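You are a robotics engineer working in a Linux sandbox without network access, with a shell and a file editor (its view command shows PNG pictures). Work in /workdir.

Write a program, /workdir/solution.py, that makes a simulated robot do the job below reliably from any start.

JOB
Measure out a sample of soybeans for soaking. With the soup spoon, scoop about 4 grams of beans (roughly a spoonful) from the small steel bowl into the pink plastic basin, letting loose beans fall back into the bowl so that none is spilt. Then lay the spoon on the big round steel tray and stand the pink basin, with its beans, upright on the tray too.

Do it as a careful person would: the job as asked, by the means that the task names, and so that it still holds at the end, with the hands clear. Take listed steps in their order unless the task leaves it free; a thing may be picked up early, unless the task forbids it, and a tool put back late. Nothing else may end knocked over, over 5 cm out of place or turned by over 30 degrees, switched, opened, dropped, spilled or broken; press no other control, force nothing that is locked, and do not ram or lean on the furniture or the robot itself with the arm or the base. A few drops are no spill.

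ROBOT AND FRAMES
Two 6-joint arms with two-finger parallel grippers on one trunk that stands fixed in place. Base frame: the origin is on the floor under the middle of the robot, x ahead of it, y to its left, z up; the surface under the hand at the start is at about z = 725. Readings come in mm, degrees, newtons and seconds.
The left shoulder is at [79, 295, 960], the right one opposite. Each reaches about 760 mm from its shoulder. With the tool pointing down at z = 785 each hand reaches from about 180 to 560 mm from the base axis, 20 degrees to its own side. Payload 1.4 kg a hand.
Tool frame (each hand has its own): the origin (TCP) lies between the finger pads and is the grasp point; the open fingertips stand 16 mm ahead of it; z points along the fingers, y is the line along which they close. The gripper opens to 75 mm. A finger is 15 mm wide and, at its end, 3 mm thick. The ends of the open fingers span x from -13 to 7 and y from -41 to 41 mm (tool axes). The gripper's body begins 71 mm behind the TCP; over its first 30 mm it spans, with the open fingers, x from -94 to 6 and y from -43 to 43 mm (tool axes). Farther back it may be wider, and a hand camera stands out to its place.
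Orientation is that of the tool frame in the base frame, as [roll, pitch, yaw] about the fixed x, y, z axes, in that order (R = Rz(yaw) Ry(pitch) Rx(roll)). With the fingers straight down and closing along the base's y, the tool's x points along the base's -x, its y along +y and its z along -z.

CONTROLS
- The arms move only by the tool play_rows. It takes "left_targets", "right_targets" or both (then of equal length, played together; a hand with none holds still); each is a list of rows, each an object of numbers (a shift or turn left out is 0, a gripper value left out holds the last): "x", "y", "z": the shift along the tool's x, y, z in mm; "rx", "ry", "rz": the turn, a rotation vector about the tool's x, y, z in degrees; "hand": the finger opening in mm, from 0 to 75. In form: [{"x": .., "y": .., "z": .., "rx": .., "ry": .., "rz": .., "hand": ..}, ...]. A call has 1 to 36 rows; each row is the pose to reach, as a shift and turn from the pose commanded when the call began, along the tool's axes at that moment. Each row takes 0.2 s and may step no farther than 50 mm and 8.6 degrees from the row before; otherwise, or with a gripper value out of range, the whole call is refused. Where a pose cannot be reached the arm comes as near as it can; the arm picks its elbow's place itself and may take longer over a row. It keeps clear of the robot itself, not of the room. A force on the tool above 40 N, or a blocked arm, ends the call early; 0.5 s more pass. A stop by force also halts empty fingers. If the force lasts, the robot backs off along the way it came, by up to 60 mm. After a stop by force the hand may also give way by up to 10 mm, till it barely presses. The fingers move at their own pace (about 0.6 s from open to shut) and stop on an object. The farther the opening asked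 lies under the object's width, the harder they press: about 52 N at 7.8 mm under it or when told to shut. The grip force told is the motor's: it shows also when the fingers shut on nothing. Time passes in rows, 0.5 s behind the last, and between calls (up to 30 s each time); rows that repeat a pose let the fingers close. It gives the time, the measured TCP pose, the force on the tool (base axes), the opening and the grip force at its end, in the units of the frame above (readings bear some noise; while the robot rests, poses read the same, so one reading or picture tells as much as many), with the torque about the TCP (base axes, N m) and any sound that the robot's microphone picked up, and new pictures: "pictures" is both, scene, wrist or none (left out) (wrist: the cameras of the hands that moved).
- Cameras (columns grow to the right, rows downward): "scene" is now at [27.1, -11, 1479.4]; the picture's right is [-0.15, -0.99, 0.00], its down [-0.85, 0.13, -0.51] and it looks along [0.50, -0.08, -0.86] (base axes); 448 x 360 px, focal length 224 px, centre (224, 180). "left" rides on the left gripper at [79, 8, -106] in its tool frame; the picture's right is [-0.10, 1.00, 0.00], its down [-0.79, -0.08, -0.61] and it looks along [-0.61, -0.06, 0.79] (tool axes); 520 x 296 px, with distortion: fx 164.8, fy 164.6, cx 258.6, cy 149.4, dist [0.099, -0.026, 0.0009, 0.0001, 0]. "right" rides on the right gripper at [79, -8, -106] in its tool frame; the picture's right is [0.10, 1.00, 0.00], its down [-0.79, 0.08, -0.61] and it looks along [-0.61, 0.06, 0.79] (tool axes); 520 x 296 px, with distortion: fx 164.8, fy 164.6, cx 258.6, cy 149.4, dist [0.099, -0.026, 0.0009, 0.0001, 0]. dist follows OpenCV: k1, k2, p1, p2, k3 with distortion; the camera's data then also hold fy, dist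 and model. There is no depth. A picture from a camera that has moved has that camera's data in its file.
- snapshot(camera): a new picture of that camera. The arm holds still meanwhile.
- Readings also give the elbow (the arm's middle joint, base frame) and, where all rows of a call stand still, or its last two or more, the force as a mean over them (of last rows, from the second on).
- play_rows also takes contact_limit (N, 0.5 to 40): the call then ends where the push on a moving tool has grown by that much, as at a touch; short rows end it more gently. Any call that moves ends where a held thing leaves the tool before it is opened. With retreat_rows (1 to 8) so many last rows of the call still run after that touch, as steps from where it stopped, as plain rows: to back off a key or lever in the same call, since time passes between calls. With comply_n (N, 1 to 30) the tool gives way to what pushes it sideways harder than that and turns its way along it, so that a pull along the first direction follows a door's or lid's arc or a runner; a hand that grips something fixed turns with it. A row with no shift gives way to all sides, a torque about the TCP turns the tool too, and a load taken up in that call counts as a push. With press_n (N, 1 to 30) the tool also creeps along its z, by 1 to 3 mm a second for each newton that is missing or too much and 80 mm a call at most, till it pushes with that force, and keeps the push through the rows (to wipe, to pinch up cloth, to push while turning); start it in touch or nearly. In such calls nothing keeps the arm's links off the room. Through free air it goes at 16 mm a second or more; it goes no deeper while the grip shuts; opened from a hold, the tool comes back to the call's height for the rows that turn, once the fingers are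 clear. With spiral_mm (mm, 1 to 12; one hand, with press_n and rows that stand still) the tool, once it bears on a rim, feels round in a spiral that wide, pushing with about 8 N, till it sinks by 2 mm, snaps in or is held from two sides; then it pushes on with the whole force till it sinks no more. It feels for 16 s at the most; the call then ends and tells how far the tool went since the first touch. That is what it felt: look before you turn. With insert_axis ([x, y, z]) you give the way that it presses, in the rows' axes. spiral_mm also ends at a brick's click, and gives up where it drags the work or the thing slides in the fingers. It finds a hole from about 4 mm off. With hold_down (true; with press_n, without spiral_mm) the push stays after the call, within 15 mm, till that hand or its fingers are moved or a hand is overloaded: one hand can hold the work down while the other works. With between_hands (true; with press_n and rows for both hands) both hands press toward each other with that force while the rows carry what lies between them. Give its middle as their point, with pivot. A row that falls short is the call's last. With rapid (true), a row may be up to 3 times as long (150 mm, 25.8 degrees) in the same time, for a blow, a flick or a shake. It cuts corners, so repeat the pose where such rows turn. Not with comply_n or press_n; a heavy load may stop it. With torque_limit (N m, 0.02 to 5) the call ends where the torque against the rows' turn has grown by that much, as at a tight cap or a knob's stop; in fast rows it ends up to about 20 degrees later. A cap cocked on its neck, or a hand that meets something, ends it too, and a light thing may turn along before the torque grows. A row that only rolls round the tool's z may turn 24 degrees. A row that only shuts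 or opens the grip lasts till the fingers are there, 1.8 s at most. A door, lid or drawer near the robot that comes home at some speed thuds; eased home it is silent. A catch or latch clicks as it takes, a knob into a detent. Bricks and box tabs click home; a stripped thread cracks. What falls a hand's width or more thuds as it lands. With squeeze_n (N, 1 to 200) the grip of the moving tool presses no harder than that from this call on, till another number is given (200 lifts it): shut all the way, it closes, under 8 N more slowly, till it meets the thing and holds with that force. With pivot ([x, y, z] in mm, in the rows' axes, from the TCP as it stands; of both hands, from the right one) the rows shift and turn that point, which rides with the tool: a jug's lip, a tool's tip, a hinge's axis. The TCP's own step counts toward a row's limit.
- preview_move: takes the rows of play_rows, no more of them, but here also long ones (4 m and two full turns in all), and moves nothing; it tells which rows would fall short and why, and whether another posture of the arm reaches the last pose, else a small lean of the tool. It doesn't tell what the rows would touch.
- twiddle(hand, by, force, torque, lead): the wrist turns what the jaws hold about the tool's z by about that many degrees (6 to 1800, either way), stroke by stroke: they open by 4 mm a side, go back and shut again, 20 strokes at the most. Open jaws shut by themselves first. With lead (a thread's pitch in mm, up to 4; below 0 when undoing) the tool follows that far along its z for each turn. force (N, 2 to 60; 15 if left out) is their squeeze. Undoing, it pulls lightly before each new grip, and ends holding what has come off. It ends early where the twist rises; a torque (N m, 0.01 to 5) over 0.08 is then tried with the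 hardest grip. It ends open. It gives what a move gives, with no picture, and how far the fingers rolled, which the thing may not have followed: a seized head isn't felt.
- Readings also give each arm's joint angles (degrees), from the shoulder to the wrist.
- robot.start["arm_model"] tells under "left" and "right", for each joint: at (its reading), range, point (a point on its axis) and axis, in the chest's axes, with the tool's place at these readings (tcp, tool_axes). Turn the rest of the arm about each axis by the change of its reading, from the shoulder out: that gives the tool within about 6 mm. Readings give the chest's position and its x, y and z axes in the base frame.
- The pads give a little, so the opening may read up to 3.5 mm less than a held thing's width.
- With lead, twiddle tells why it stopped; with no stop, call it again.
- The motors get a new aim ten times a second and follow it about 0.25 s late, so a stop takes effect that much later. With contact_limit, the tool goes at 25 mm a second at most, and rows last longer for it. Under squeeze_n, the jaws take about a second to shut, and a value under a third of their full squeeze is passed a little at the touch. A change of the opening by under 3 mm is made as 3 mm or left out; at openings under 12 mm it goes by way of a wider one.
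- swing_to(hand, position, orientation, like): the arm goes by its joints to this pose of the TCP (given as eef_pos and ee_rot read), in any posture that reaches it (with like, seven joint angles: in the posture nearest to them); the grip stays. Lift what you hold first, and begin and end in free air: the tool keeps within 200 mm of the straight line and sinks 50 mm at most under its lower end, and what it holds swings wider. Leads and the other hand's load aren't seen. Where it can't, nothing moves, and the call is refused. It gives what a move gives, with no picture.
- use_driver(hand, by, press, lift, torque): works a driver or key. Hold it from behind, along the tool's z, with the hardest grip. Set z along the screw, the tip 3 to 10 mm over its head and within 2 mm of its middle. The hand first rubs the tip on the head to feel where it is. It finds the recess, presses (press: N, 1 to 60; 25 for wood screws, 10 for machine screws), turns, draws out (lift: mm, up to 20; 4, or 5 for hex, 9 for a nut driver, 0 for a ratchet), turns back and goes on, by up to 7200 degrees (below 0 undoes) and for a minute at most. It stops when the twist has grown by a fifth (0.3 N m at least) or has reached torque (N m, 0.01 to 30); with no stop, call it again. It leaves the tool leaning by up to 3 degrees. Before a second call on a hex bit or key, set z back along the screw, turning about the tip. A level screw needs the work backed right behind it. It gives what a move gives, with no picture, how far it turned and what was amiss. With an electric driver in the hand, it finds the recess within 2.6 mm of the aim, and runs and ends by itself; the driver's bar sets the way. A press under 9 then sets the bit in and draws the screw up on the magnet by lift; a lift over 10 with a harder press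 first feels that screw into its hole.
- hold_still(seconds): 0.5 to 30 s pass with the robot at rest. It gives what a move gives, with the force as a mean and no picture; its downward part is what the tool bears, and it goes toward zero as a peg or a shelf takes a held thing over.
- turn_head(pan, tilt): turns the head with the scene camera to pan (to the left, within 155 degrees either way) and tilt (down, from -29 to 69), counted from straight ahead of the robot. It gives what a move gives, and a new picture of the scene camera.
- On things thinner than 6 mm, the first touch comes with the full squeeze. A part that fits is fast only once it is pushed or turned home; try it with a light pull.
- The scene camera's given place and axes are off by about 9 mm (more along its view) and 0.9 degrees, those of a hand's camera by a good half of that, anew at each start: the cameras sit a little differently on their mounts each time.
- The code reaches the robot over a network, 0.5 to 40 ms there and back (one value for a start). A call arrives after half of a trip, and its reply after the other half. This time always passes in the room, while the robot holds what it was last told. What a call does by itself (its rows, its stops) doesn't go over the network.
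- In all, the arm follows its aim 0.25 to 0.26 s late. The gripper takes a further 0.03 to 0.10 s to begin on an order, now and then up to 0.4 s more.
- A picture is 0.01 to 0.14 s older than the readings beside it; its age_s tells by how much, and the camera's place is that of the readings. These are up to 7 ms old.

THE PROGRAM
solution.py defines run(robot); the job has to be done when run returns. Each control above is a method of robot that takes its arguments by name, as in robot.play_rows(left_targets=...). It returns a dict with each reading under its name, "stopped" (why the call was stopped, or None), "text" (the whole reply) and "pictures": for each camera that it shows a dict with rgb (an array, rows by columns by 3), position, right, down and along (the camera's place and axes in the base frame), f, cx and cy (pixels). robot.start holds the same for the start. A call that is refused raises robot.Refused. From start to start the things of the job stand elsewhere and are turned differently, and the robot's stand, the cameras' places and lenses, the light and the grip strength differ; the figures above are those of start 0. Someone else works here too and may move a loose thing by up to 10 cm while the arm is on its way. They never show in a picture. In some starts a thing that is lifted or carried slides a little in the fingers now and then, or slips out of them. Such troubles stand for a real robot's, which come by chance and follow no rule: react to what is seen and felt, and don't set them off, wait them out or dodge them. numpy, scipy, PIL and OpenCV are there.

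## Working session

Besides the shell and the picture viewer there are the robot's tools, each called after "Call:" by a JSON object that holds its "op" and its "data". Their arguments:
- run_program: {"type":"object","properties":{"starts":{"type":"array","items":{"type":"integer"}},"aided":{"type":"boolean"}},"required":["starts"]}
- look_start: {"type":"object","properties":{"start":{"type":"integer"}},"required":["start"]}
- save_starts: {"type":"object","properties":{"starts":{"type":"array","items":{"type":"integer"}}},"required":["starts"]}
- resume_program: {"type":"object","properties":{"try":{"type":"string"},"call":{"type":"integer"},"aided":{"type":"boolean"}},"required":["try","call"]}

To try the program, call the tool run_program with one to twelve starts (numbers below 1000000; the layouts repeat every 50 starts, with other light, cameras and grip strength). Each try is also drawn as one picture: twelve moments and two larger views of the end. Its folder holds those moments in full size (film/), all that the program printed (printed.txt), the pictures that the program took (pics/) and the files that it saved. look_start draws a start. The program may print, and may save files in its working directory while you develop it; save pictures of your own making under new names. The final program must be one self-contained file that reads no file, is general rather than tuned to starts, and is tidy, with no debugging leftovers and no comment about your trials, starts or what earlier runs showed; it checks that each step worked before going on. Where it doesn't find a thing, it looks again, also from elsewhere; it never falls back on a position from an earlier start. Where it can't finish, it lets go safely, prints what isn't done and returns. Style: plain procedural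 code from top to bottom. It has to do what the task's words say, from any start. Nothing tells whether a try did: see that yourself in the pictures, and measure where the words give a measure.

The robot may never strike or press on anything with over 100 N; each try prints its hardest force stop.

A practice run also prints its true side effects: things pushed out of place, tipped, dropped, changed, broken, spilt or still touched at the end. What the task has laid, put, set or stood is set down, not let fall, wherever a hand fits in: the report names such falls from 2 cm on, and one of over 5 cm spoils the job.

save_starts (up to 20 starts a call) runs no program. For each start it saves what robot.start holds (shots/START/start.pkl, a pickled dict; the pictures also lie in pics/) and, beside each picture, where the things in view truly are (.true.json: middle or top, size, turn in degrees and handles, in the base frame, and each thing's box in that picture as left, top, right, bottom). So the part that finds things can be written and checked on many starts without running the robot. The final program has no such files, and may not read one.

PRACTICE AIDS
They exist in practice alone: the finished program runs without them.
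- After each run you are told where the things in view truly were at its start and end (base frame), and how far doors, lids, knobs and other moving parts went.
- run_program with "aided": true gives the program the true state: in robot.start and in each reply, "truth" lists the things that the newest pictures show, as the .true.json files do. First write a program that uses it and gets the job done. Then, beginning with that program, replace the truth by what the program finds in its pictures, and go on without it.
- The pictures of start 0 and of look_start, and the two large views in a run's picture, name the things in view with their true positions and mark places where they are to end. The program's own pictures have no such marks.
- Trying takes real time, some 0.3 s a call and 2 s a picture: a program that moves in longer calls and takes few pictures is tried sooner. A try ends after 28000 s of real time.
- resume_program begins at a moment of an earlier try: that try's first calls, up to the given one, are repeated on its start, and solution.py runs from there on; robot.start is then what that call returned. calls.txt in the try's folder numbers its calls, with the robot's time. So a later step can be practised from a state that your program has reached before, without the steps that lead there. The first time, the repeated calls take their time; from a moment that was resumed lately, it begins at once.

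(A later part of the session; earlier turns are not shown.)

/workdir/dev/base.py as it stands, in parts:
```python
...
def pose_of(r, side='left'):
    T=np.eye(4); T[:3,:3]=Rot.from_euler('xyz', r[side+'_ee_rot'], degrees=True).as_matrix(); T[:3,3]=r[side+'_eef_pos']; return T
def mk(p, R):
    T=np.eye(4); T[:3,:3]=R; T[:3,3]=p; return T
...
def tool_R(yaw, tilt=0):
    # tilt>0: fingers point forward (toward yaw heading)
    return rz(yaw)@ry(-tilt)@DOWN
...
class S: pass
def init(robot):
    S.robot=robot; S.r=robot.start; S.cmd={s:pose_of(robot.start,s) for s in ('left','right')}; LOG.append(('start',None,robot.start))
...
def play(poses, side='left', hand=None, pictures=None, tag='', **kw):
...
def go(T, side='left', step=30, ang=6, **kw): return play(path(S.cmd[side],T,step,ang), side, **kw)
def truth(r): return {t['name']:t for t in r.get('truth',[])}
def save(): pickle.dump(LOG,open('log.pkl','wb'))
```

```bash
cd /workdir; ls -R runs/005_start0 | head -60; head -c 2500 runs/005_start0/printed.txt; cat runs/005_start0/calls.txt | cut -c1-200
```

```text
runs/005_start0:
calls.txt
film
film.png
log.pkl
pics
printed.txt
solution.py

runs/005_start0/film:
00_0s.png
01_0s.png
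02_2s.png
03_2s.png
04_9s.png
05_9s.png
06_13s.png
07_13s.png
08_16s.png
09_16s.png
10_17s.png
11_17s.png

runs/005_start0/pics:
000_left.json
000_left.png
000_right.json
000_right.png
000_scene.json
000_scene.png
001_left.json
001_left.png
001_scene.json
001_scene.png
002_left.json
002_left.png
004_left.json
004_left.png
005_left.json
005_left.png
007_left.json
007_left.png
008_left.json
008_left.png
008_scene.json
008_scene.png
009_left.json
009_left.png
009_scene.json
009_scene.png
010_left.json
010_left.png
dict_keys(['stopped', 'text', 'time_s', 'left_eef_pos', 'left_ee_rot', 'left_wrist_force', 'left_moment', 'left_grip_width', 'left_gripper_force', 'left_joint angles', 'left_elbow', 'right_eef_pos', 'right_ee_rot', 'right_wrist_force', 'right_moment', 'right_grip_width', 'right_gripper_force', 'right_joint angles', 'right_elbow', 'chest position', 'chest axes', 'head pan, tilt', 'truth', 'pictures', 'arm_model'])
[{'name': 'soup spoon', 'centre': [236.0, 261.0, 731.0], 'size': [40.0, 135.0, 13.0], 'yaw': 82.0, 'tilt': 0, 'foot_top_z': [725.0, 738.0]}, {'name': 'steel bowl', 'centre': [420.0, 50.0, 755.0], 'size': [120.0, 120.0, 61.0], 'yaw': 90.0, 'tilt': 0, 'foot_top_z': [725.0, 786.0]}, {'name': 'plastic basin', 'centre': [557.0, 205.0, 751.0], 'size': [140.0, 140.0, 51.0], 'yaw': 6.0, 'tilt': 0, 'foot_top_z': [725.0, 776.0]}, {'name': 'round tray', 'centre': [360.0, -178.0, 735.0], 'size': [340.0, 340.0, 20.0], 'yaw': 90.0, 'tilt': 0, 'foot_top_z': [725.0, 745.0]}]
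[1] bowl t=1.9 cmd=[410.  50. 880.] err=[-0.7 -0.6  4.2] rot=[-0.5 -0.4  0.6] F=[-8.2, 5.9, -2.0] w=75.0 stop=None
time_s: 1.9
left_eef_pos: [409.3, 49.4, 884.2]
left_ee_rot: [-179.8, 0.6, 150.6]
left_wrist_force: [-8.2, 5.9, -2.0]
left_moment: [-0.05, -0.05, 0.03]
left_grip_width: 75.0
left_gripper_force: 0.1
left_joint angles: [35.0, 48.9, 0.0, 56.8, 73.7, 89.8, 5.6]
left_elbow: [238.9, 174.0, 1134.0]
right_eef_pos: [317.4, -98.9, 961.8]
right_ee_rot: [179.6, 0.0, -179.8]
right_wrist_force: [-1.1, 0.1, 0.2]
right_moment: [0.0, 0.0, 0.02]
right_grip_width: 75.0
right_gripper_force: 0.0
right_joint angles: [33.6, 19.8, 0.0, 85.3, 74.7, 89.7, 33.4]
right_elbow: [150.9, -239.0, 1208.1]
left joints allow a turn about the tool's z of: [0.0, -110.0]
chest position: [0.1, -0.0, 960.0]
chest axes: [[1.0, 0.0, 0.0], [0.0, 1.0, 0.0], [0.0, 0.0, 1.0]]
head pan, tilt: [-8.5, 59.3]
[{'name': 'soup spoon', 'centre': [236.0, 261.0, 731.0], 'size': [40.0, 135.0, 13.0], 'yaw': 82.0, 'tilt': 0, 'foot_top_z': [725.0, 738.0]}, {'name': 'steel bowl', 'centre': [420.0, 50.0, 755.0], 'size': [120.0, 120.0, 61.0], 'yaw': 90.0, 'tilt': 0, 'foot_top_z': [725.0, 786.0]}, {'name': 'plastic basin', 'centre': [557.0, 205.0, 751.0], 'size': [140.0, 140.0, 51.0], 'yaw': 6.0, 'tilt': 0, 'foot_top_z': [725.0, 776.0]}, {'name': 'round tray', 'centre': [360.0, -178.0, 735.0], 'size': [340.0, 340.0, 20.0], 'yaw': 90.0, 'tilt': 0, 'foot_top_z': [725.0, 745.0]}]
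[2] bowl t=3.1 cmd=[430.  45. 815.] err=[-5.9 -1.9 13.8] rot=[-0.9 -1 1.9 s play_rows
2 3.1 s play_rows
3 4.2 s play_rows
4 6.2 s play_rows
5 8.7 s play_rows
6 9.8 s play_rows
7 13.2 s play_rows
8 15.5 s play_rows
9 16.6 s play_rows
```

View /workdir/runs/005_start0/film.png

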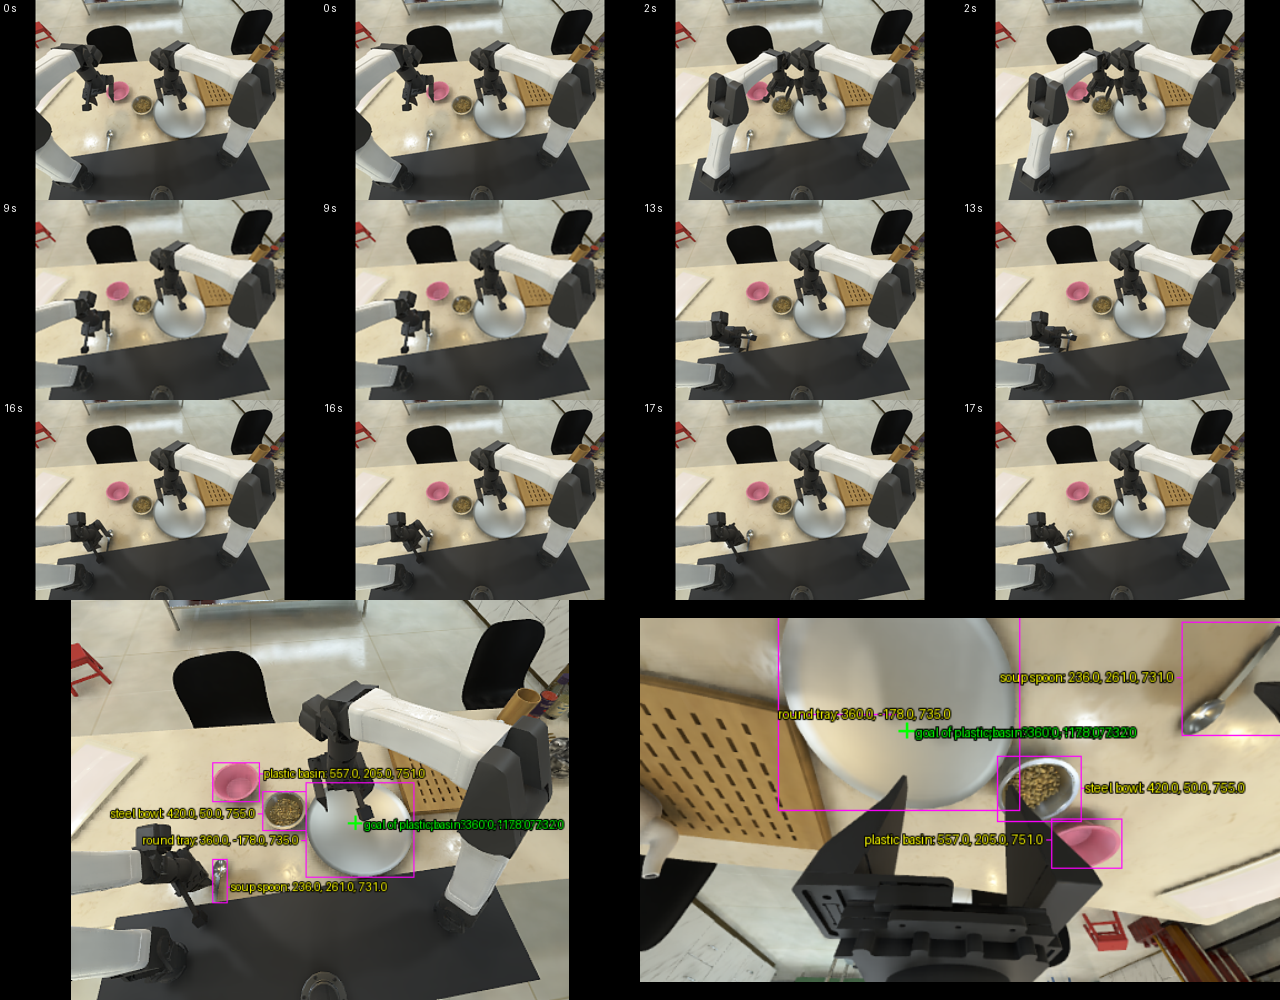

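```bash
cd /workdir; cat > dev/mont.py <<'E'
import sys,cv2,numpy as np,os
# usage: mont.py out scale cols files...
out,sc,cols=sys.argv[1],float(sys.argv[2]),int(sys.argv[3]); fs=sys.argv[4:]
crop=None
if fs[0].startswith('crop='): crop=[int(x) for x in fs[0][5:].split(',')]; fs=fs[1:]
ims=[]
for f in fs:
    im=cv2.imread(f)
    if crop: im=im[crop[1]:crop[3],crop[0]:crop[2]]
    im=cv2.resize(im,None,fx=sc,fy=sc,interpolation=cv2.INTER_CUBIC if sc>1 else cv2.INTER_AREA)
    p=f.split('/'); lab=(p[-3].split('_')[-1]+'/' if len(p)>2 else '')+p[-1][:-4]
    cv2.putText(im,lab,(3,12),0,0.45,(0,255,255),1); ims.append(im)
H=max(i.shape[0] for i in ims); W=max(i.shape[1] for i in ims)
rows=(len(ims)+cols-1)//cols; M=np.zeros((rows*H,cols*W,3),np.uint8)
for k,i in enumerate(ims): M[k//cols*H:k//cols*H+i.shape[0],k%cols*W:k%cols*W+i.shape[1]]=i
cv2.imwrite(out,M)
E
P=runs/005_start0/pics; python3 dev/mont.py dev/v.png 1.7 2 $P/001_left.png $P/002_left.png $P/004_left.png $P/005_left.png $P/007_left.png $P/008_left.png $P/009_left.png $P/010_left.png
```

```text
(no output)
```

View /workdir/dev/v.png

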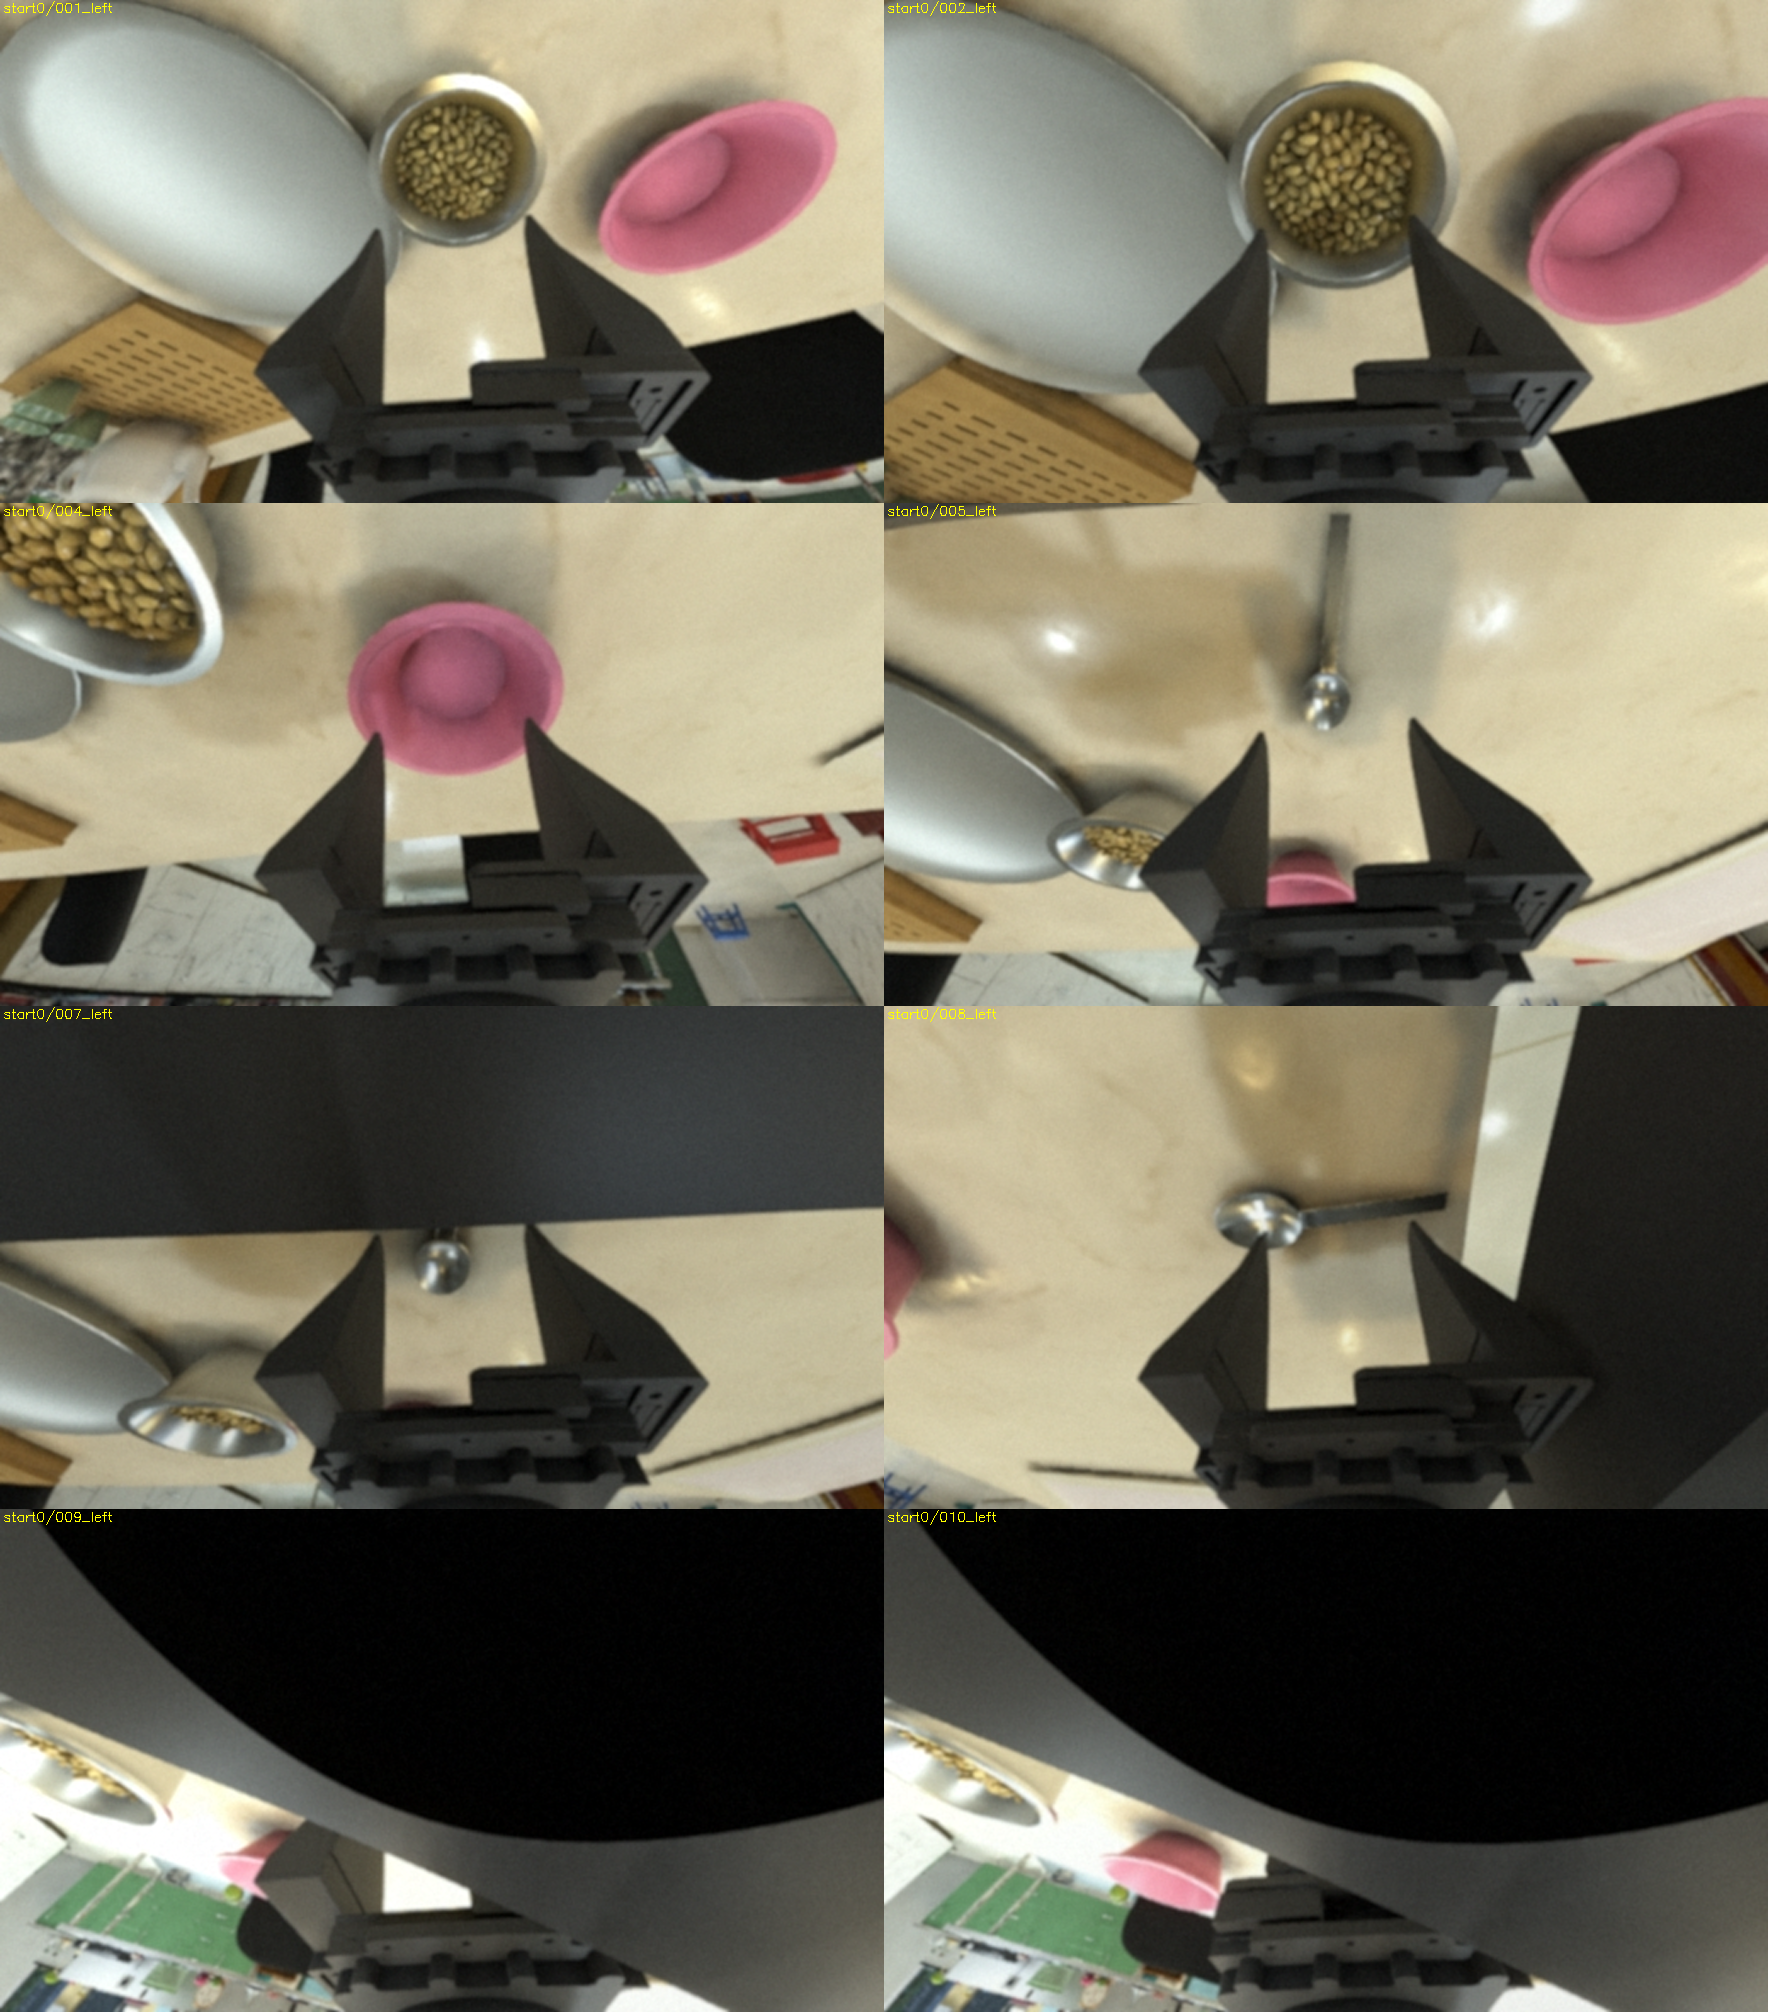

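```bash
cd /workdir; cat > dev/cam.py <<'E'
import numpy as np, cv2, pickle, json
np.set_printoptions(precision=1, suppress=True, linewidth=160)
def KD(p):
    return np.array([[p['f'],0,p['cx']],[0,p.get('fy',p['f']),p['cy']],[0,0,1.]]), np.array(p.get('dist',[0,0,0,0,0]),float)
def CR(p): return np.array([p['right'],p['down'],p['along']],float).T
def rays(p,uv):
    K,D=KD(p); n=cv2.undistortPoints(np.array(uv,float).reshape(-1,1,2),K,D).reshape(-1,2)
    d=np.c_[n,np.ones(len(n))]@CR(p).T; return d/np.linalg.norm(d,axis=1)[:,None]
def onz(p,uv,z):
    d=rays(p,uv); c=np.array(p['position']); return c+d*((z-c[2])/d[:,2])[:,None]
def proj(p,X):
    K,D=KD(p); Y=(np.array(X,float).reshape(-1,3)-p['position'])@CR(p)
    return cv2.projectPoints(Y,np.zeros(3),np.zeros(3),K,D)[0].reshape(-1,2)
E
cat > dev/a1.py <<'E'
from cam import *
L=pickle.load(open('runs/005_start0/log.pkl','rb'))
p=L[6][2]['pictures']['left']; print(p['position'])
for z in (800,820,840,860,870): print(z,onz(p,[[0,236/1.7],[884/1.7,203/1.7]],z).ravel())
p=L[5][2]['pictures']['left']; print(p['position'])
for z in (800,820,840,860,870): print(z,onz(p,[[2,28/1.7],[290/1.7,2/1.7]],z).ravel())
p=L[7][2]['pictures']['left']; print(p['position'])
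for z in (800,820,840,860,870): print(z,onz(p,[[696/1.7,0],[634/1.7,290/1.7]],z).ravel())
p=pickle.load(open('shots/1/start.pkl','rb'))['pictures']['scene']
for z in (800,820,840,860,870): print(z,onz(p,[[521-448,227],[492-448,327],[851-448,327],[824-448,227]],z).ravel())
E
PYTHONPATH=dev python3 dev/a1.py
```

```text
Traceback (most recent call last):
  File "/workdir/dev/a1.py", line 1, in <module>
    from cam import *
  File "/workdir/dev/cam.py", line 1, in <module>
    import numpy as np, cv2, pickle, json
ModuleNotFoundError: No module named 'cv2'
```

```bash
cd /workdir; echo $PYTHONPATH; python3 dev/a1.py
```

```text
[153.5 271.7 875.9]
800 [196.5 128.8 800.  208.4 389.7 800. ]
820 [185.2 166.4 820.  193.9 358.6 820. ]
840 [173.9 204.1 840.  179.5 327.5 840. ]
860 [162.5 241.8 860.  165.  296.4 860. ]
870 [156.8 260.6 870.  157.8 280.9 870. ]
[173.2 272.9 936.5]
800 [161.6 112.7 800.  164.9 220.  800. ]
820 [163.3 136.2 820.  166.1 227.7 820. ]
840 [165.  159.7 840.  167.3 235.5 840. ]
860 [166.7 183.1 860.  168.5 243.2 860. ]
870 [167.6 194.9 870.  169.1 247.1 870. ]
[208.3 186.1 877.3]
800 [161.4 195.7 800.  162.7 275.9 800. ]
820 [173.5 193.2 820.  174.5 252.7 820. ]
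840 [185.7 190.7 840.  186.3 229.4 840. ]
860 [197.8 188.3 860.  198.1 206.2 860. ]
870 [203.9 187.  870.  204.  194.6 870. ]
800 [ 174.6  482.3  800.   -90.9  477.   800.   -89.2 -474.5  800.   176.3 -484.7  800. ]
820 [ 170.   468.   820.   -87.6  462.9  820.   -85.9 -460.4  820.   171.7 -470.3  820. ]
840 [ 165.4  453.7  840.   -84.3  448.7  840.   -82.7 -446.3  840.   167.1 -455.9  840. ]
860 [ 160.9  439.3  860.   -80.9  434.5  860.   -79.4 -432.2  860.   162.4 -441.5  860. ]
870 [ 158.6  432.2  870.   -79.3  427.4  870.   -77.7 -425.2  870.   160.1 -434.3  870. ]
```

```bash
cd /workdir; cat > dev/kin.py <<'E'
JOINTS=[0,1,3,4,5,6]
class Arm:
    def __init__(s, start, side):
        m=start['arm_model'][side]; o=np.array(start['chest position'],float); C=np.array(start['chest axes'],float).T
        s.q0=np.array(m['at'])[JOINTS]; s.lim=np.array(m['range'])[JOINTS]
        s.pt=np.array(m['point'])[JOINTS]@C.T+o; s.ax=np.array(m['axis'])[JOINTS]@C.T; s.ax/=np.linalg.norm(s.ax,axis=1)[:,None]
        s.T0=mk(C@np.array(m['tcp'])+o, Rot.from_matrix(C@np.array(m['tool_axes']).T).as_matrix())
    def fk(s,q,jac=False):
        Rs=Rot.from_rotvec(s.ax*np.radians(q-s.q0)[:,None]).as_matrix(); R=np.eye(3); t=np.zeros(3); P=[];A=[]
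        for i in range(6):
            P.append(R@s.pt[i]+t); A.append(R@s.ax[i]); t=t+R@(s.pt[i]-Rs[i]@s.pt[i]); R=R@Rs[i]
        T=mk(t,R)@s.T0
        if not jac: return T
        P=np.array(P);A=np.array(A)
        return T,np.vstack([np.cross(A,T[:3,3]-P).T,200*A.T])*np.pi/180
    def ik(s,T,q):
        q=np.array(q,float)
        for it in range(60):
            F,J=s.fk(q,True); e=np.r_[T[:3,3]-F[:3,3],200*Rot.from_matrix(T[:3,:3]@F[:3,:3].T).as_rotvec()]
            if np.linalg.norm(e)<0.02: break
            d=np.linalg.solve(J.T@J+0.01*np.eye(6),J.T@e); d*=min(1,25/np.abs(d).max()); q=np.clip(q+d,s.lim[:,0],s.lim[:,1])
        return q,np.linalg.norm(e)
def joints(r,side='left'): return np.array(r[side+'_joint angles'])[JOINTS]
E
cat > dev/a2.py <<'E'
exec(open('dev/base.py').read()); exec(open('dev/kin.py').read())
import sys
L=pickle.load(open(sys.argv[1]+'/log.pkl','rb')); A=Arm(L[0][2],'left'); qp=joints(L[0][2])
for tag,c,r in L[1:]:
    q=joints(r); F=A.fk(q); M=pose_of(r); qc,e=A.ik(c,q)
    print(tag,'fkerr',F[:3,3]-M[:3,3],'q',q,'dq',qc-qp,'err',q-qc); qp=qc
E
python3 dev/a2.py runs/005_start0
```

```text
bowl fkerr [0.1 0.1 0. ] q [35.  48.9 56.8 73.7 89.8  5.6] dq [ 20.4  31.  -30.7  -0.2   0.4  -9.6] err [-0.  -1.   0.7 -0.3 -0.2  0.6]
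bowl fkerr [ 0.1  0.2 -0.1] q [34.6 71.5 28.4 88.  89.6  4.5] dq [ -1.1  23.2 -27.7  14.   -0.7  -1.1] err [ 0.7 -1.6 -0.1  0.   0.3  0.6]
bowl fkerr [ 0.1  0.4 -0.3] q [35.1 46.5 61.2 71.3 89.8  5.2] dq [  1.1 -23.2  27.7 -14.    0.7   1.1] err [ 0.1 -3.4  5.1 -2.7 -0.2  0.2]
basin fkerr [ 0.1 -0.1  0.1] q [11.1 48.3 66.3 54.1 90.   1.4] dq [-23.6   2.8   5.4 -18.2   0.3  -3.6] err [-0.4 -4.4  4.8 -1.7 -0.2 -0. ]
spoon fkerr [ 0.4 -0.1  0.4] q [  8.4   2.8 137.4  38.5  89.7   8.1] dq [ -2.2 -47.8  74.7 -16.9  -0.3   7.8] err [-0.8 -2.1  1.2 -0.5 -0.3 -1.1]
spoon fkerr [0.4 0.  0.3] q [  9.3  10.4 147.7  19.8  89.7   9.3] dq [  0.8   8.1   9.8 -17.9   0.    0.8] err [-0.8 -2.6  1.7 -1.3 -0.3 -0.8]
spoon fkerr [-0.3 -0.2 -0. ] q [ -2.3   4.3 157.   17.7  89.2  77.3] dq [-11.4  -7.    9.2  -2.2  -0.   68.6] err [-0.9 -1.7  1.9 -1.2 -0.8 -1.3]
spoon fkerr [ 0.   0.1 -0.1] q [ -3.7   1.8 160.6   6.2  82.5  29.1] dq [  -7.1    1.7    0.3    2.9  -29.6 -178.3] err [  4.7  -5.9   5.2 -15.6  22.1 128.8]
shut fkerr [ 0.1  0.2 -0.1] q [ -3.6   1.8 160.6   6.2  82.6  28.9] dq [ 0. -0.  0. -0.  0.  0.] err [  4.8  -5.9   5.2 -15.6  22.2 128.6]
```

```bash
cd /workdir; cat > dev/t2.py <<'E'
def run(robot):
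    init(robot)
    go(mk([260,-420,1000],tool_R(-30,0)),side='right',tag='park')
    P=np.array([430,200,850.])
    R=tool_R(-15,10)
    go(mk(P,R),tag='a')
    for k in range(2): play([S.cmd['left']]*3,tag='hold')
    for ax in (2,0,1):
        for d in (-3,-3,-3,-3,-3,3,3,3,3,3,3,3):
            P[ax]+=d; go(mk(P,R),tag=f'ax{ax}')
    for d in ([0,0,40],[0,0,-40],[40,0,0],[-40,0,0],[0,40,0],[0,-40,0]):
        P+=d; go(mk(P,R),step=5,tag='slow')
    for d in ([0,0,40],[0,0,-40],[40,0,0],[-40,0,0],[0,40,0],[0,-40,0]):
        P+=d; go(mk(P,R),step=40,tag='fast')
    for x in (230,200,180,160):
      for z in (735,780):
        T=mk([x,260,z],tool_R(0,0)); D=np.linalg.inv(S.cmd['left'])@T; v=Rot.from_matrix(D[:3,:3]).as_rotvec(degrees=True)
        print(x,z,robot.preview_move(left_targets=[dict(x=float(D[0,3]),y=float(D[1,3]),z=float(D[2,3]),rx=float(v[0]),ry=float(v[1]),rz=float(v[2]))])['text'][:400])
    save()
E
cat dev/base.py dev/kin.py dev/t2.py > solution.py
```

```text
(no output)
```

Call:
{"op": "run_program", "data": {"starts": [0], "aided": true}}

```text
start 0: the program ran to its end; ended at 50 s after 60 calls; force stops 0; side effects: none; picture: runs/006_start0/film.png
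truly, at the start (base frame, mm): soup spoon middle [236.0, 261.0, 731.0], turned 82.0 degrees; steel bowl middle [420.0, 50.0, 755.0], turned 90.0 degrees; plastic basin middle [557.0, 205.0, 751.0], turned 6.0 degrees; round tray middle [360.0, -178.0, 735.0], turned 90.0 degrees
truly, at the end (base frame, mm): soup spoon middle [236.0, 261.0, 731.0], turned 82.0 degrees; steel bowl middle [420.0, 50.0, 755.0], turned 90.0 degrees; plastic basin middle [557.0, 205.0, 751.0], turned 6.0 degrees; round tray middle [360.0, -178.0, 735.0], turned 90.0 degrees; tea cup middle [401.0, -619.0, 781.0], turned 90.0 degrees; tea cup middle [408.0, -695.0, 781.0], turned 90.0 degrees; tea tray middle [515.0, -550.0, 742.0], turned 87.0 degrees; teapot lid middle [568.0, -666.0, 888.0], turned -120.0 degrees; tea cup middle [472.0, -698.0, 781.0], turned 90.0 degrees; teapot middle [569.0, -663.0, 818.0], turned -120.0 degrees
cmd=[436. 206. 856.] err=[-0.5  2.4 -2.9] rot=[0.3 0.8 0. ] F=[7.3, -1.1, -0.9] w=75.0 stop=None
[45] slow t=43.4 cmd=[436. 246. 856.] err=[-1.9 -0.4 -2.5] rot=[0.3 0.8 0.2] F=[4.6, -1.6, -0.6] w=75.0 stop=None
[46] slow t=45.5 cmd=[436. 206. 856.] err=[-2.9  0.3  1.3] rot=[-0.4  0.  -0.1] F=[-3.4, 0.8, -0.7] w=75.0 stop=None
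[47] fast t=46.3 cmd=[436. 206. 896.] err=[-3.9  0.2 -7.3] rot=[-0.1  1.1 -0.1] F=[-0.4, 0.9, -2.2] w=75.0 stop=None
[48] fast t=47.0 cmd=[436. 206. 856.] err=[ 2.9 -0.5  5.1] rot=[-0.6 -0.8  0. ] F=[0.9, -0.8, 2.2] w=75.0 stop=None
[49] fast t=47.7 cmd=[476. 206. 856.] err=[-0.9 -2.3  2.9] rot=[-0.4 -0.3  0. ] F=[-9.1, 1.3, -0.9] w=75.0 stop=None
[50] fast t=48.5 cmd=[436. 206. 856.] err=[-1.   2.  -3.3] rot=[-0.1  0.8  0. ] F=[7.1, 0.0, 0.1] w=75.0 stop=None
[51] fast t=49.2 cmd=[436. 246. 856.] err=[-1.4 -0.8 -3.9] rot=[0.2 0.8 0.2] F=[7.5, -2.4, -1.3] w=75.0 stop=None
[52] fast t=50.0 cmd=[436. 206. 856.] err=[-1.1 -2.2  0.8] rot=[-0.5 -0.2 -0.1] F=[-7.9, 2.0, -1.8] w=75.0 stop=None
230 735 left hand would fall short: row 1 (row 1: the arm would meet the robot's body; short by 34.0 mm and 2.0 degrees; no clear posture reaches the last pose from here; it does with the tool turned by [0.0, 15.0, 0.0] degrees about the base axes)
230 780 every row is in reach
200 735 left hand would fall short: row 1 (row 1: the arm would meet the robot's body; short by 54.0 mm and 4.0 degrees; no clear posture reaches the last pose from here; it does with the tool turned by [0.0, 15.0, 0.0] degrees about the base axes)
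200 780 every row is in reach
180 735 left hand would fall short: row 1 (row 1: the arm would meet the robot's body; short by 57.0 mm and 4.0 degrees; no clear posture reaches the last pose from here; it does with the tool turned by [0.0, 15.0, 0.0] degrees about the base axes)
180 780 left hand would fall short: row 1 (row 1: the arm would meet the robot's body; short by 14.0 mm and 1.0 degrees; no clear posture reaches the last pose from here; it does with the tool turned by [0.0, 15.0, 0.0] degrees about the base axes)
160 735 left hand would fall short: row 1 (row 1: the arm would meet the robot's body; short by 60.0 mm and 4.0 degrees; no clear posture reaches the last pose from here; it does with the tool turned by [0.0, 30.0, 0.0] degrees about the base axes)
160 780 left hand would fall short: row 1 (row 1: the arm would meet the robot's body; short by 31.0 mm and 2.0 degrees; no clear posture reaches the last pose from here)
```

```bash
cd /workdir; R=$(ls -d runs/* | tail -1); echo $R; cut -c1-110 $R/printed.txt | head -52; python3 - <<E
exec(open('dev/base.py').read()); exec(open('dev/kin.py').read())
L=pickle.load(open('$R/log.pkl','rb')); A=Arm(L[0][2],'left'); qp=joints(L[0][2])
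for tag,c,r in L[2:]:
    q=joints(r); qc,e=A.ik(c,q)
    if tag in('slow','fast','ax2'): print(tag,'dq',qc-qp,'err',q-qc)
    qp=qc
E
```

```text
runs/006_start0
[1] park t=2.7 cmd=[ 260. -420. 1000.] err=[ 1.  -0.7  1. ] rot=[-0.3  0.2 -0.3] F=[-3.4, 2.4, -2.8] w=75.0 st
[2] a t=4.3 cmd=[430. 200. 850.] err=[ 2.1 -1.6  2.1] rot=[-0.3 -0.3  0.4] F=[4.0, -0.9, 0.5] w=75.0 stop=None
[3] hold t=5.4 cmd=[430. 200. 850.] err=[ 1.7 -1.6  1.6] rot=[-0.2 -0.3  0.3] F=[0.3, 0.1, 1.4] w=75.0 stop=No
[4] hold t=6.5 cmd=[430. 200. 850.] err=[ 1.6 -1.8  1.6] rot=[-0.2 -0.3  0.3] F=[0.3, 0.0, 0.7] w=75.0 stop=No
[5] ax2 t=7.3 cmd=[430. 200. 847.] err=[ 2.9 -1.5  4.1] rot=[-0.2 -0.5  0.3] F=[0.5, -0.1, 1.3] w=75.0 stop=No
[6] ax2 t=8.0 cmd=[430. 200. 844.] err=[ 2.4 -1.9  3.7] rot=[-0.2 -0.5  0.2] F=[0.1, 0.2, 2.2] w=75.0 stop=Non
[7] ax2 t=8.7 cmd=[430. 200. 841.] err=[ 1.7 -0.4  3.5] rot=[-0.2 -0.5  0.2] F=[1.3, -0.2, 1.3] w=75.0 stop=No
[8] ax2 t=9.4 cmd=[430. 200. 838.] err=[ 1.5 -0.4  4.8] rot=[-0.2 -0.5  0.2] F=[-0.1, 1.3, 1.8] w=75.0 stop=No
[9] ax2 t=10.2 cmd=[430. 200. 835.] err=[ 1.1 -1.1  4.3] rot=[-0.1 -0.5  0.1] F=[3.4, -0.5, 2.0] w=75.0 stop=N
[10] ax2 t=10.9 cmd=[430. 200. 838.] err=[ 1.1 -0.4  1.3] rot=[-0.1 -0.4  0.2] F=[0.1, -0.1, 0.2] w=75.0 stop=
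[11] ax2 t=11.6 cmd=[430. 200. 841.] err=[-1.1  0.  -1.8] rot=[0.  0.1 0.1] F=[-1.6, 0.3, 0.0] w=75.0 stop=Non
[12] ax2 t=12.4 cmd=[430. 200. 844.] err=[-0.8  0.  -3.2] rot=[0.1 0.2 0.2] F=[-3.5, 0.5, -1.1] w=75.0 stop=No
[13] ax2 t=13.1 cmd=[430. 200. 847.] err=[-1.9  0.5 -5.2] rot=[0.1 0.5 0.2] F=[-0.8, 0.6, -1.5] w=75.0 stop=No
[14] ax2 t=13.8 cmd=[430. 200. 850.] err=[-2.6  1.4 -7.2] rot=[0.2 0.9 0.2] F=[-0.5, -0.1, -1.6] w=75.0 stop=N
[15] ax2 t=14.6 cmd=[430. 200. 853.] err=[-3.8  1.1 -7.7] rot=[0.2 0.9 0.2] F=[0.2, 0.1, -2.2] w=75.0 stop=Non
[16] ax2 t=15.3 cmd=[430. 200. 856.] err=[-4.4  0.9 -6.6] rot=[0.2 0.9 0.1] F=[-1.0, 0.2, -2.1] w=75.0 stop=No
[17] ax0 t=16.0 cmd=[427. 200. 856.] err=[-1.1  0.9 -3.1] rot=[0.1 0.4 0.1] F=[5.6, -1.9, -0.3] w=75.0 stop=No
[18] ax0 t=16.7 cmd=[424. 200. 856.] err=[-0.9  0.9 -2.7] rot=[0.1 0.5 0.1] F=[4.6, -0.4, -1.2] w=75.0 stop=No
[19] ax0 t=17.5 cmd=[421. 200. 856.] err=[-1.3  1.7 -3.2] rot=[0.2 0.8 0.1] F=[4.4, 0.1, -0.3] w=75.0 stop=Non
[20] ax0 t=18.2 cmd=[418. 200. 856.] err=[-1.4  2.  -3.7] rot=[ 0.2  0.8 -0. ] F=[4.3, -1.9, 0.0] w=75.0 stop=
[21] ax0 t=18.9 cmd=[415. 200. 856.] err=[-0.7  1.8 -2.4] rot=[ 0.1  0.8 -0. ] F=[5.4, -1.3, -0.5] w=75.0 stop
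[22] ax0 t=19.6 cmd=[418. 200. 856.] err=[-3.6  1.9 -2.6] rot=[ 0.1  0.8 -0. ] F=[0.4, -0.4, -1.3] w=75.0 stop
[23] ax0 t=20.4 cmd=[421. 200. 856.] err=[-2.5  1.3  0. ] rot=[-0.   0.2  0.1] F=[-2.3, 0.5, -0.1] w=75.0 stop
[24] ax0 t=21.1 cmd=[424. 200. 856.] err=[-0.1  0.3  2.4] rot=[-0.2 -0.5  0.1] F=[-4.8, 0.9, -0.7] w=75.0 stop
[25] ax0 t=21.8 cmd=[427. 200. 856.] err=[-0.8 -0.2  2.1] rot=[-0.2 -0.4  0.2] F=[-5.5, 1.6, -0.2] w=75.0 stop
[26] ax0 t=22.6 cmd=[430. 200. 856.] err=[ 0.  -0.5  1.8] rot=[-0.2 -0.4  0.2] F=[-3.9, 1.5, -0.4] w=75.0 stop
[27] ax0 t=23.3 cmd=[433. 200. 856.] err=[-1.2 -0.6  2. ] rot=[-0.2 -0.4  0.2] F=[-5.6, 0.7, -0.8] w=75.0 stop
[28] ax0 t=24.0 cmd=[436. 200. 856.] err=[-1.4 -1.7  1.8] rot=[-0.2 -0.4  0.2] F=[-3.9, 0.4, -0.1] w=75.0 stop
[29] ax1 t=24.8 cmd=[436. 197. 856.] err=[-1.2  0.   2.5] rot=[-0.1 -0.4 -0. ] F=[-2.1, 0.8, 0.8] w=75.0 stop=
[30] ax1 t=25.5 cmd=[436. 194. 856.] err=[-1.2  2.5  2.6] rot=[-0.2 -0.4 -0. ] F=[-4.2, 1.5, -0.5] w=75.0 stop
[31] ax1 t=26.2 cmd=[436. 191. 856.] err=[-0.6  2.6  2.3] rot=[-0.2 -0.4 -0. ] F=[-4.0, 1.5, -0.2] w=75.0 stop
[32] ax1 t=26.9 cmd=[436. 188. 856.] err=[-0.2  2.4  2.7] rot=[-0.3 -0.3 -0. ] F=[-3.7, 1.9, 0.3] w=75.0 stop=
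[33] ax1 t=27.7 cmd=[436. 185. 856.] err=[-0.7  2.   2.9] rot=[-0.4 -0.3 -0.1] F=[-4.4, 1.1, -0.2] w=75.0 stop
[34] ax1 t=28.4 cmd=[436. 188. 856.] err=[-0.7 -0.1  3. ] rot=[-0.4 -0.3  0. ] F=[-3.8, 2.0, -0.1] w=75.0 stop
[35] ax1 t=29.1 cmd=[436. 191. 856.] err=[-0.3 -2.1  2.8] rot=[-0.4 -0.3  0.1] F=[-5.0, 0.5, -0.4] w=75.0 stop
[36] ax1 t=29.9 cmd=[436. 194. 856.] err=[ 0.6 -2.1  2.6] rot=[-0.3 -0.3  0.1] F=[-1.3, -1.7, 1.5] w=75.0 stop
[37] ax1 t=30.6 cmd=[436. 197. 856.] err=[ 0.9 -1.1  2.4] rot=[-0.2 -0.3  0.2] F=[0.0, -1.5, 1.3] w=75.0 stop=
[38] ax1 t=31.3 cmd=[436. 200. 856.] err=[ 1.4 -1.4  2.2] rot=[-0.1 -0.3  0.2] F=[2.3, -1.6, 1.0] w=75.0 stop=
[39] ax1 t=32.0 cmd=[436. 203. 856.] err=[ 1.9 -1.6  1.9] rot=[-0.1 -0.3  0.2] F=[2.6, -1.3, 0.7] w=75.0 stop=
[40] ax1 t=32.8 cmd=[436. 206. 856.] err=[-0.4 -0.7 -0.1] rot=[0.2 0.3 0.2] F=[3.4, -1.8, -0.7] w=75.0 stop=No
[41] slow t=34.9 cmd=[436. 206. 896.] err=[-2.3  0.3 -6.8] rot=[0.4 0.9 0.1] F=[0.4, -1.3, -2.3] w=75.0 stop=N
[42] slow t=37.0 cmd=[436. 206. 856.] err=[ 0.9 -0.3  5.3] rot=[-0.  -0.5  0.1] F=[0.0, 0.1, 2.1] w=75.0 stop=
[43] slow t=39.2 cmd=[476. 206. 856.] err=[-0.4 -0.7  3. ] rot=[ 0.2 -0.5  0.2] F=[-8.4, 1.0, -0.5] w=75.0 sto
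[44] slow t=41.3 cmd=[436. 206. 856.] err=[-0.5  2.4 -2.9] rot=[0.3 0.8 0. ] F=[7.3, -1.1, -0.9] w=75.0 stop=N
[45] slow t=43.4 cmd=[436. 246. 856.] err=[-1.9 -0.4 -2.5] rot=[0.3 0.8 0.2] F=[4.6, -1.6, -0.6] w=75.0 stop=N
[46] slow t=45.5 cmd=[436. 206. 856.] err=[-2.9  0.3  1.3] rot=[-0.4  0.  -0.1] F=[-3.4, 0.8, -0.7] w=75.0 sto
[47] fast t=46.3 cmd=[436. 206. 896.] err=[-3.9  0.2 -7.3] rot=[-0.1  1.1 -0.1] F=[-0.4, 0.9, -2.2] w=75.0 sto
[48] fast t=47.0 cmd=[436. 206. 856.] err=[ 2.9 -0.5  5.1] rot=[-0.6 -0.8  0. ] F=[0.9, -0.8, 2.2] w=75.0 stop
[49] fast t=47.7 cmd=[476. 206. 856.] err=[-0.9 -2.3  2.9] rot=[-0.4 -0.3  0. ] F=[-9.1, 1.3, -0.9] w=75.0 sto
[50] fast t=48.5 cmd=[436. 206. 856.] err=[-1.   2.  -3.3] rot=[-0.1  0.8  0. ] F=[7.1, 0.0, 0.1] w=75.0 stop=
[51] fast t=49.2 cmd=[436. 246. 856.] err=[-1.4 -0.8 -3.9] rot=[0.2 0.8 0.2] F=[7.5, -2.4, -1.3] w=75.0 stop=N
[52] fast t=50.0 cmd=[436. 206. 856.] err=[-1.1 -2.2  0.8] rot=[-0.5 -0.2 -0.1] F=[-7.9, 2.0, -1.8] w=75.0 sto
ax2 dq [-0.   0.3  0.3 -0.6  0.  -0. ] err [ 0.1 -0.1 -0.7  0.4 -0.   0.3]
ax2 dq [-0.   0.3  0.3 -0.6 -0.  -0. ] err [ 0.1 -0.2 -0.7  0.3 -0.   0.3]
ax2 dq [ 0.   0.3  0.3 -0.6  0.  -0. ] err [-0.  -0.3 -0.3  0.1 -0.   0.2]
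ax2 dq [ 0.   0.3  0.3 -0.6  0.   0. ] err [-0.  -0.5 -0.3  0.3 -0.   0.2]
ax2 dq [ 0.   0.3  0.3 -0.6  0.   0. ] err [ 0.1 -0.5 -0.2  0.3  0.1  0.2]
ax2 dq [-0.  -0.3 -0.3  0.6 -0.  -0. ] err [-0.  -0.2  0.1 -0.3 -0.   0.2]
ax2 dq [ 0.  -0.3 -0.3  0.6  0.   0. ] err [ 0.1  0.1  0.3 -0.3 -0.   0.2]
ax2 dq [ 0.  -0.3 -0.3  0.6  0.   0. ] err [-0.   0.3  0.3 -0.4 -0.   0.2]
ax2 dq [-0.  -0.3 -0.3  0.6 -0.  -0. ] err [-0.   0.5  0.5 -0.4 -0.   0.2]
ax2 dq [-0.  -0.3 -0.3  0.6 -0.   0. ] err [-0.1  0.7  0.6 -0.4 -0.   0.1]
ax2 dq [ 0.  -0.2 -0.4  0.6  0.   0. ] err [-0.   0.7  0.9 -0.5 -0.   0.2]
ax2 dq [-0.  -0.2 -0.4  0.6 -0.  -0. ] err [-0.   0.4  1.  -0.5 -0.   0.2]
slow dq [-0.  -2.5 -5.7  8.2 -0.  -0. ] err [ 0.   0.8  0.5 -0.2  0.2  0.2]
slow dq [-0.   2.5  5.7 -8.2 -0.  -0. ] err [ 0.  -0.7 -0.3  0.4  0.2  0.1]
slow dq [ -1.3   8.4 -13.6   5.2  -0.2  -1.2] err [ 0.2 -0.7  0.4 -0.1  0.3  0.3]
slow dq [ 1.3 -8.4 13.6 -5.2  0.2  1.2] err [-0.3  0.7 -0.5  0.7  0.1 -0.2]
slow dq [-5.6 -1.6  2.5 -0.8 -1.  -5.6] err [ 0.2  0.6 -0.3  0.6  0.2  0.4]
slow dq [ 5.6  1.6 -2.5  0.8  1.   5.6] err [-0.1 -0.8  0.9 -0.1 -0.4 -0.1]
fast dq [-0.  -2.5 -5.7  8.2 -0.   0. ] err [-0.1  0.5  1.  -0.5 -0.4 -0.1]
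fast dq [-0.   2.5  5.7 -8.2  0.  -0. ] err [-0.2 -0.5 -0.5  0.1 -0.4 -0.1]
fast dq [ -1.3   8.4 -13.6   5.2  -0.2  -1.2] err [ 0.2 -0.6  0.3 -0.  -0.2  0.4]
fast dq [ 1.3 -8.4 13.6 -5.2  0.2  1.2] err [-0.4  0.7 -0.3  0.5 -0.3 -0.3]
fast dq [-5.6 -1.6  2.5 -0.8 -1.  -5.6] err [ 0.2  0.8 -0.4  0.3  0.2  0.4]
fast dq [ 5.6  1.6 -2.5  0.8  1.   5.6] err [ 0.2 -0.5  0.4 -0.3 -0.3  0.1]
```

```bash
cd /workdir; cat > dev/t3.py <<'E'
def unit(a): return np.array([np.cos(np.radians(a)),np.sin(np.radians(a)),0])
def sp(r):
    t=truth(r).get('soup spoon'); print('   spoon',t)
def run(robot):
    init(robot)
    T=truth(robot.start); s=T['soup spoon']; h=s['yaw']-90; c=np.array(s['centre'])
    go(mk([260,-420,1000],tool_R(-30,0)),side='right',tag='park')
    g=c-unit(h)*30; R=tool_R(h+180,-20)
    go(mk([g[0],g[1],900],R),tag='above',pictures='both')
    go(mk([g[0],g[1],800],R),tag='above',pictures='wrist',hand=40)
    go(mk([g[0],g[1],765],R),tag='above',pictures='wrist',step=10)
    for z in range(755,715,-5):
        go(mk([g[0],g[1],z],R),tag='down',pictures='wrist' if z in (745,720) else None)
    r=play([S.cmd['left']]*5,hand=0,pictures='wrist',tag='shut'); sp(r)
    r=go(mk([g[0],g[1],800],R),tag='lift',pictures='wrist',step=10); sp(r)
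    r=go(mk([380,60,950],tool_R(90,-20)),tag='show',pictures='both'); sp(r)
    save()
E
cat dev/base.py dev/kin.py dev/t3.py > solution.py
```

```text
(no output)
```

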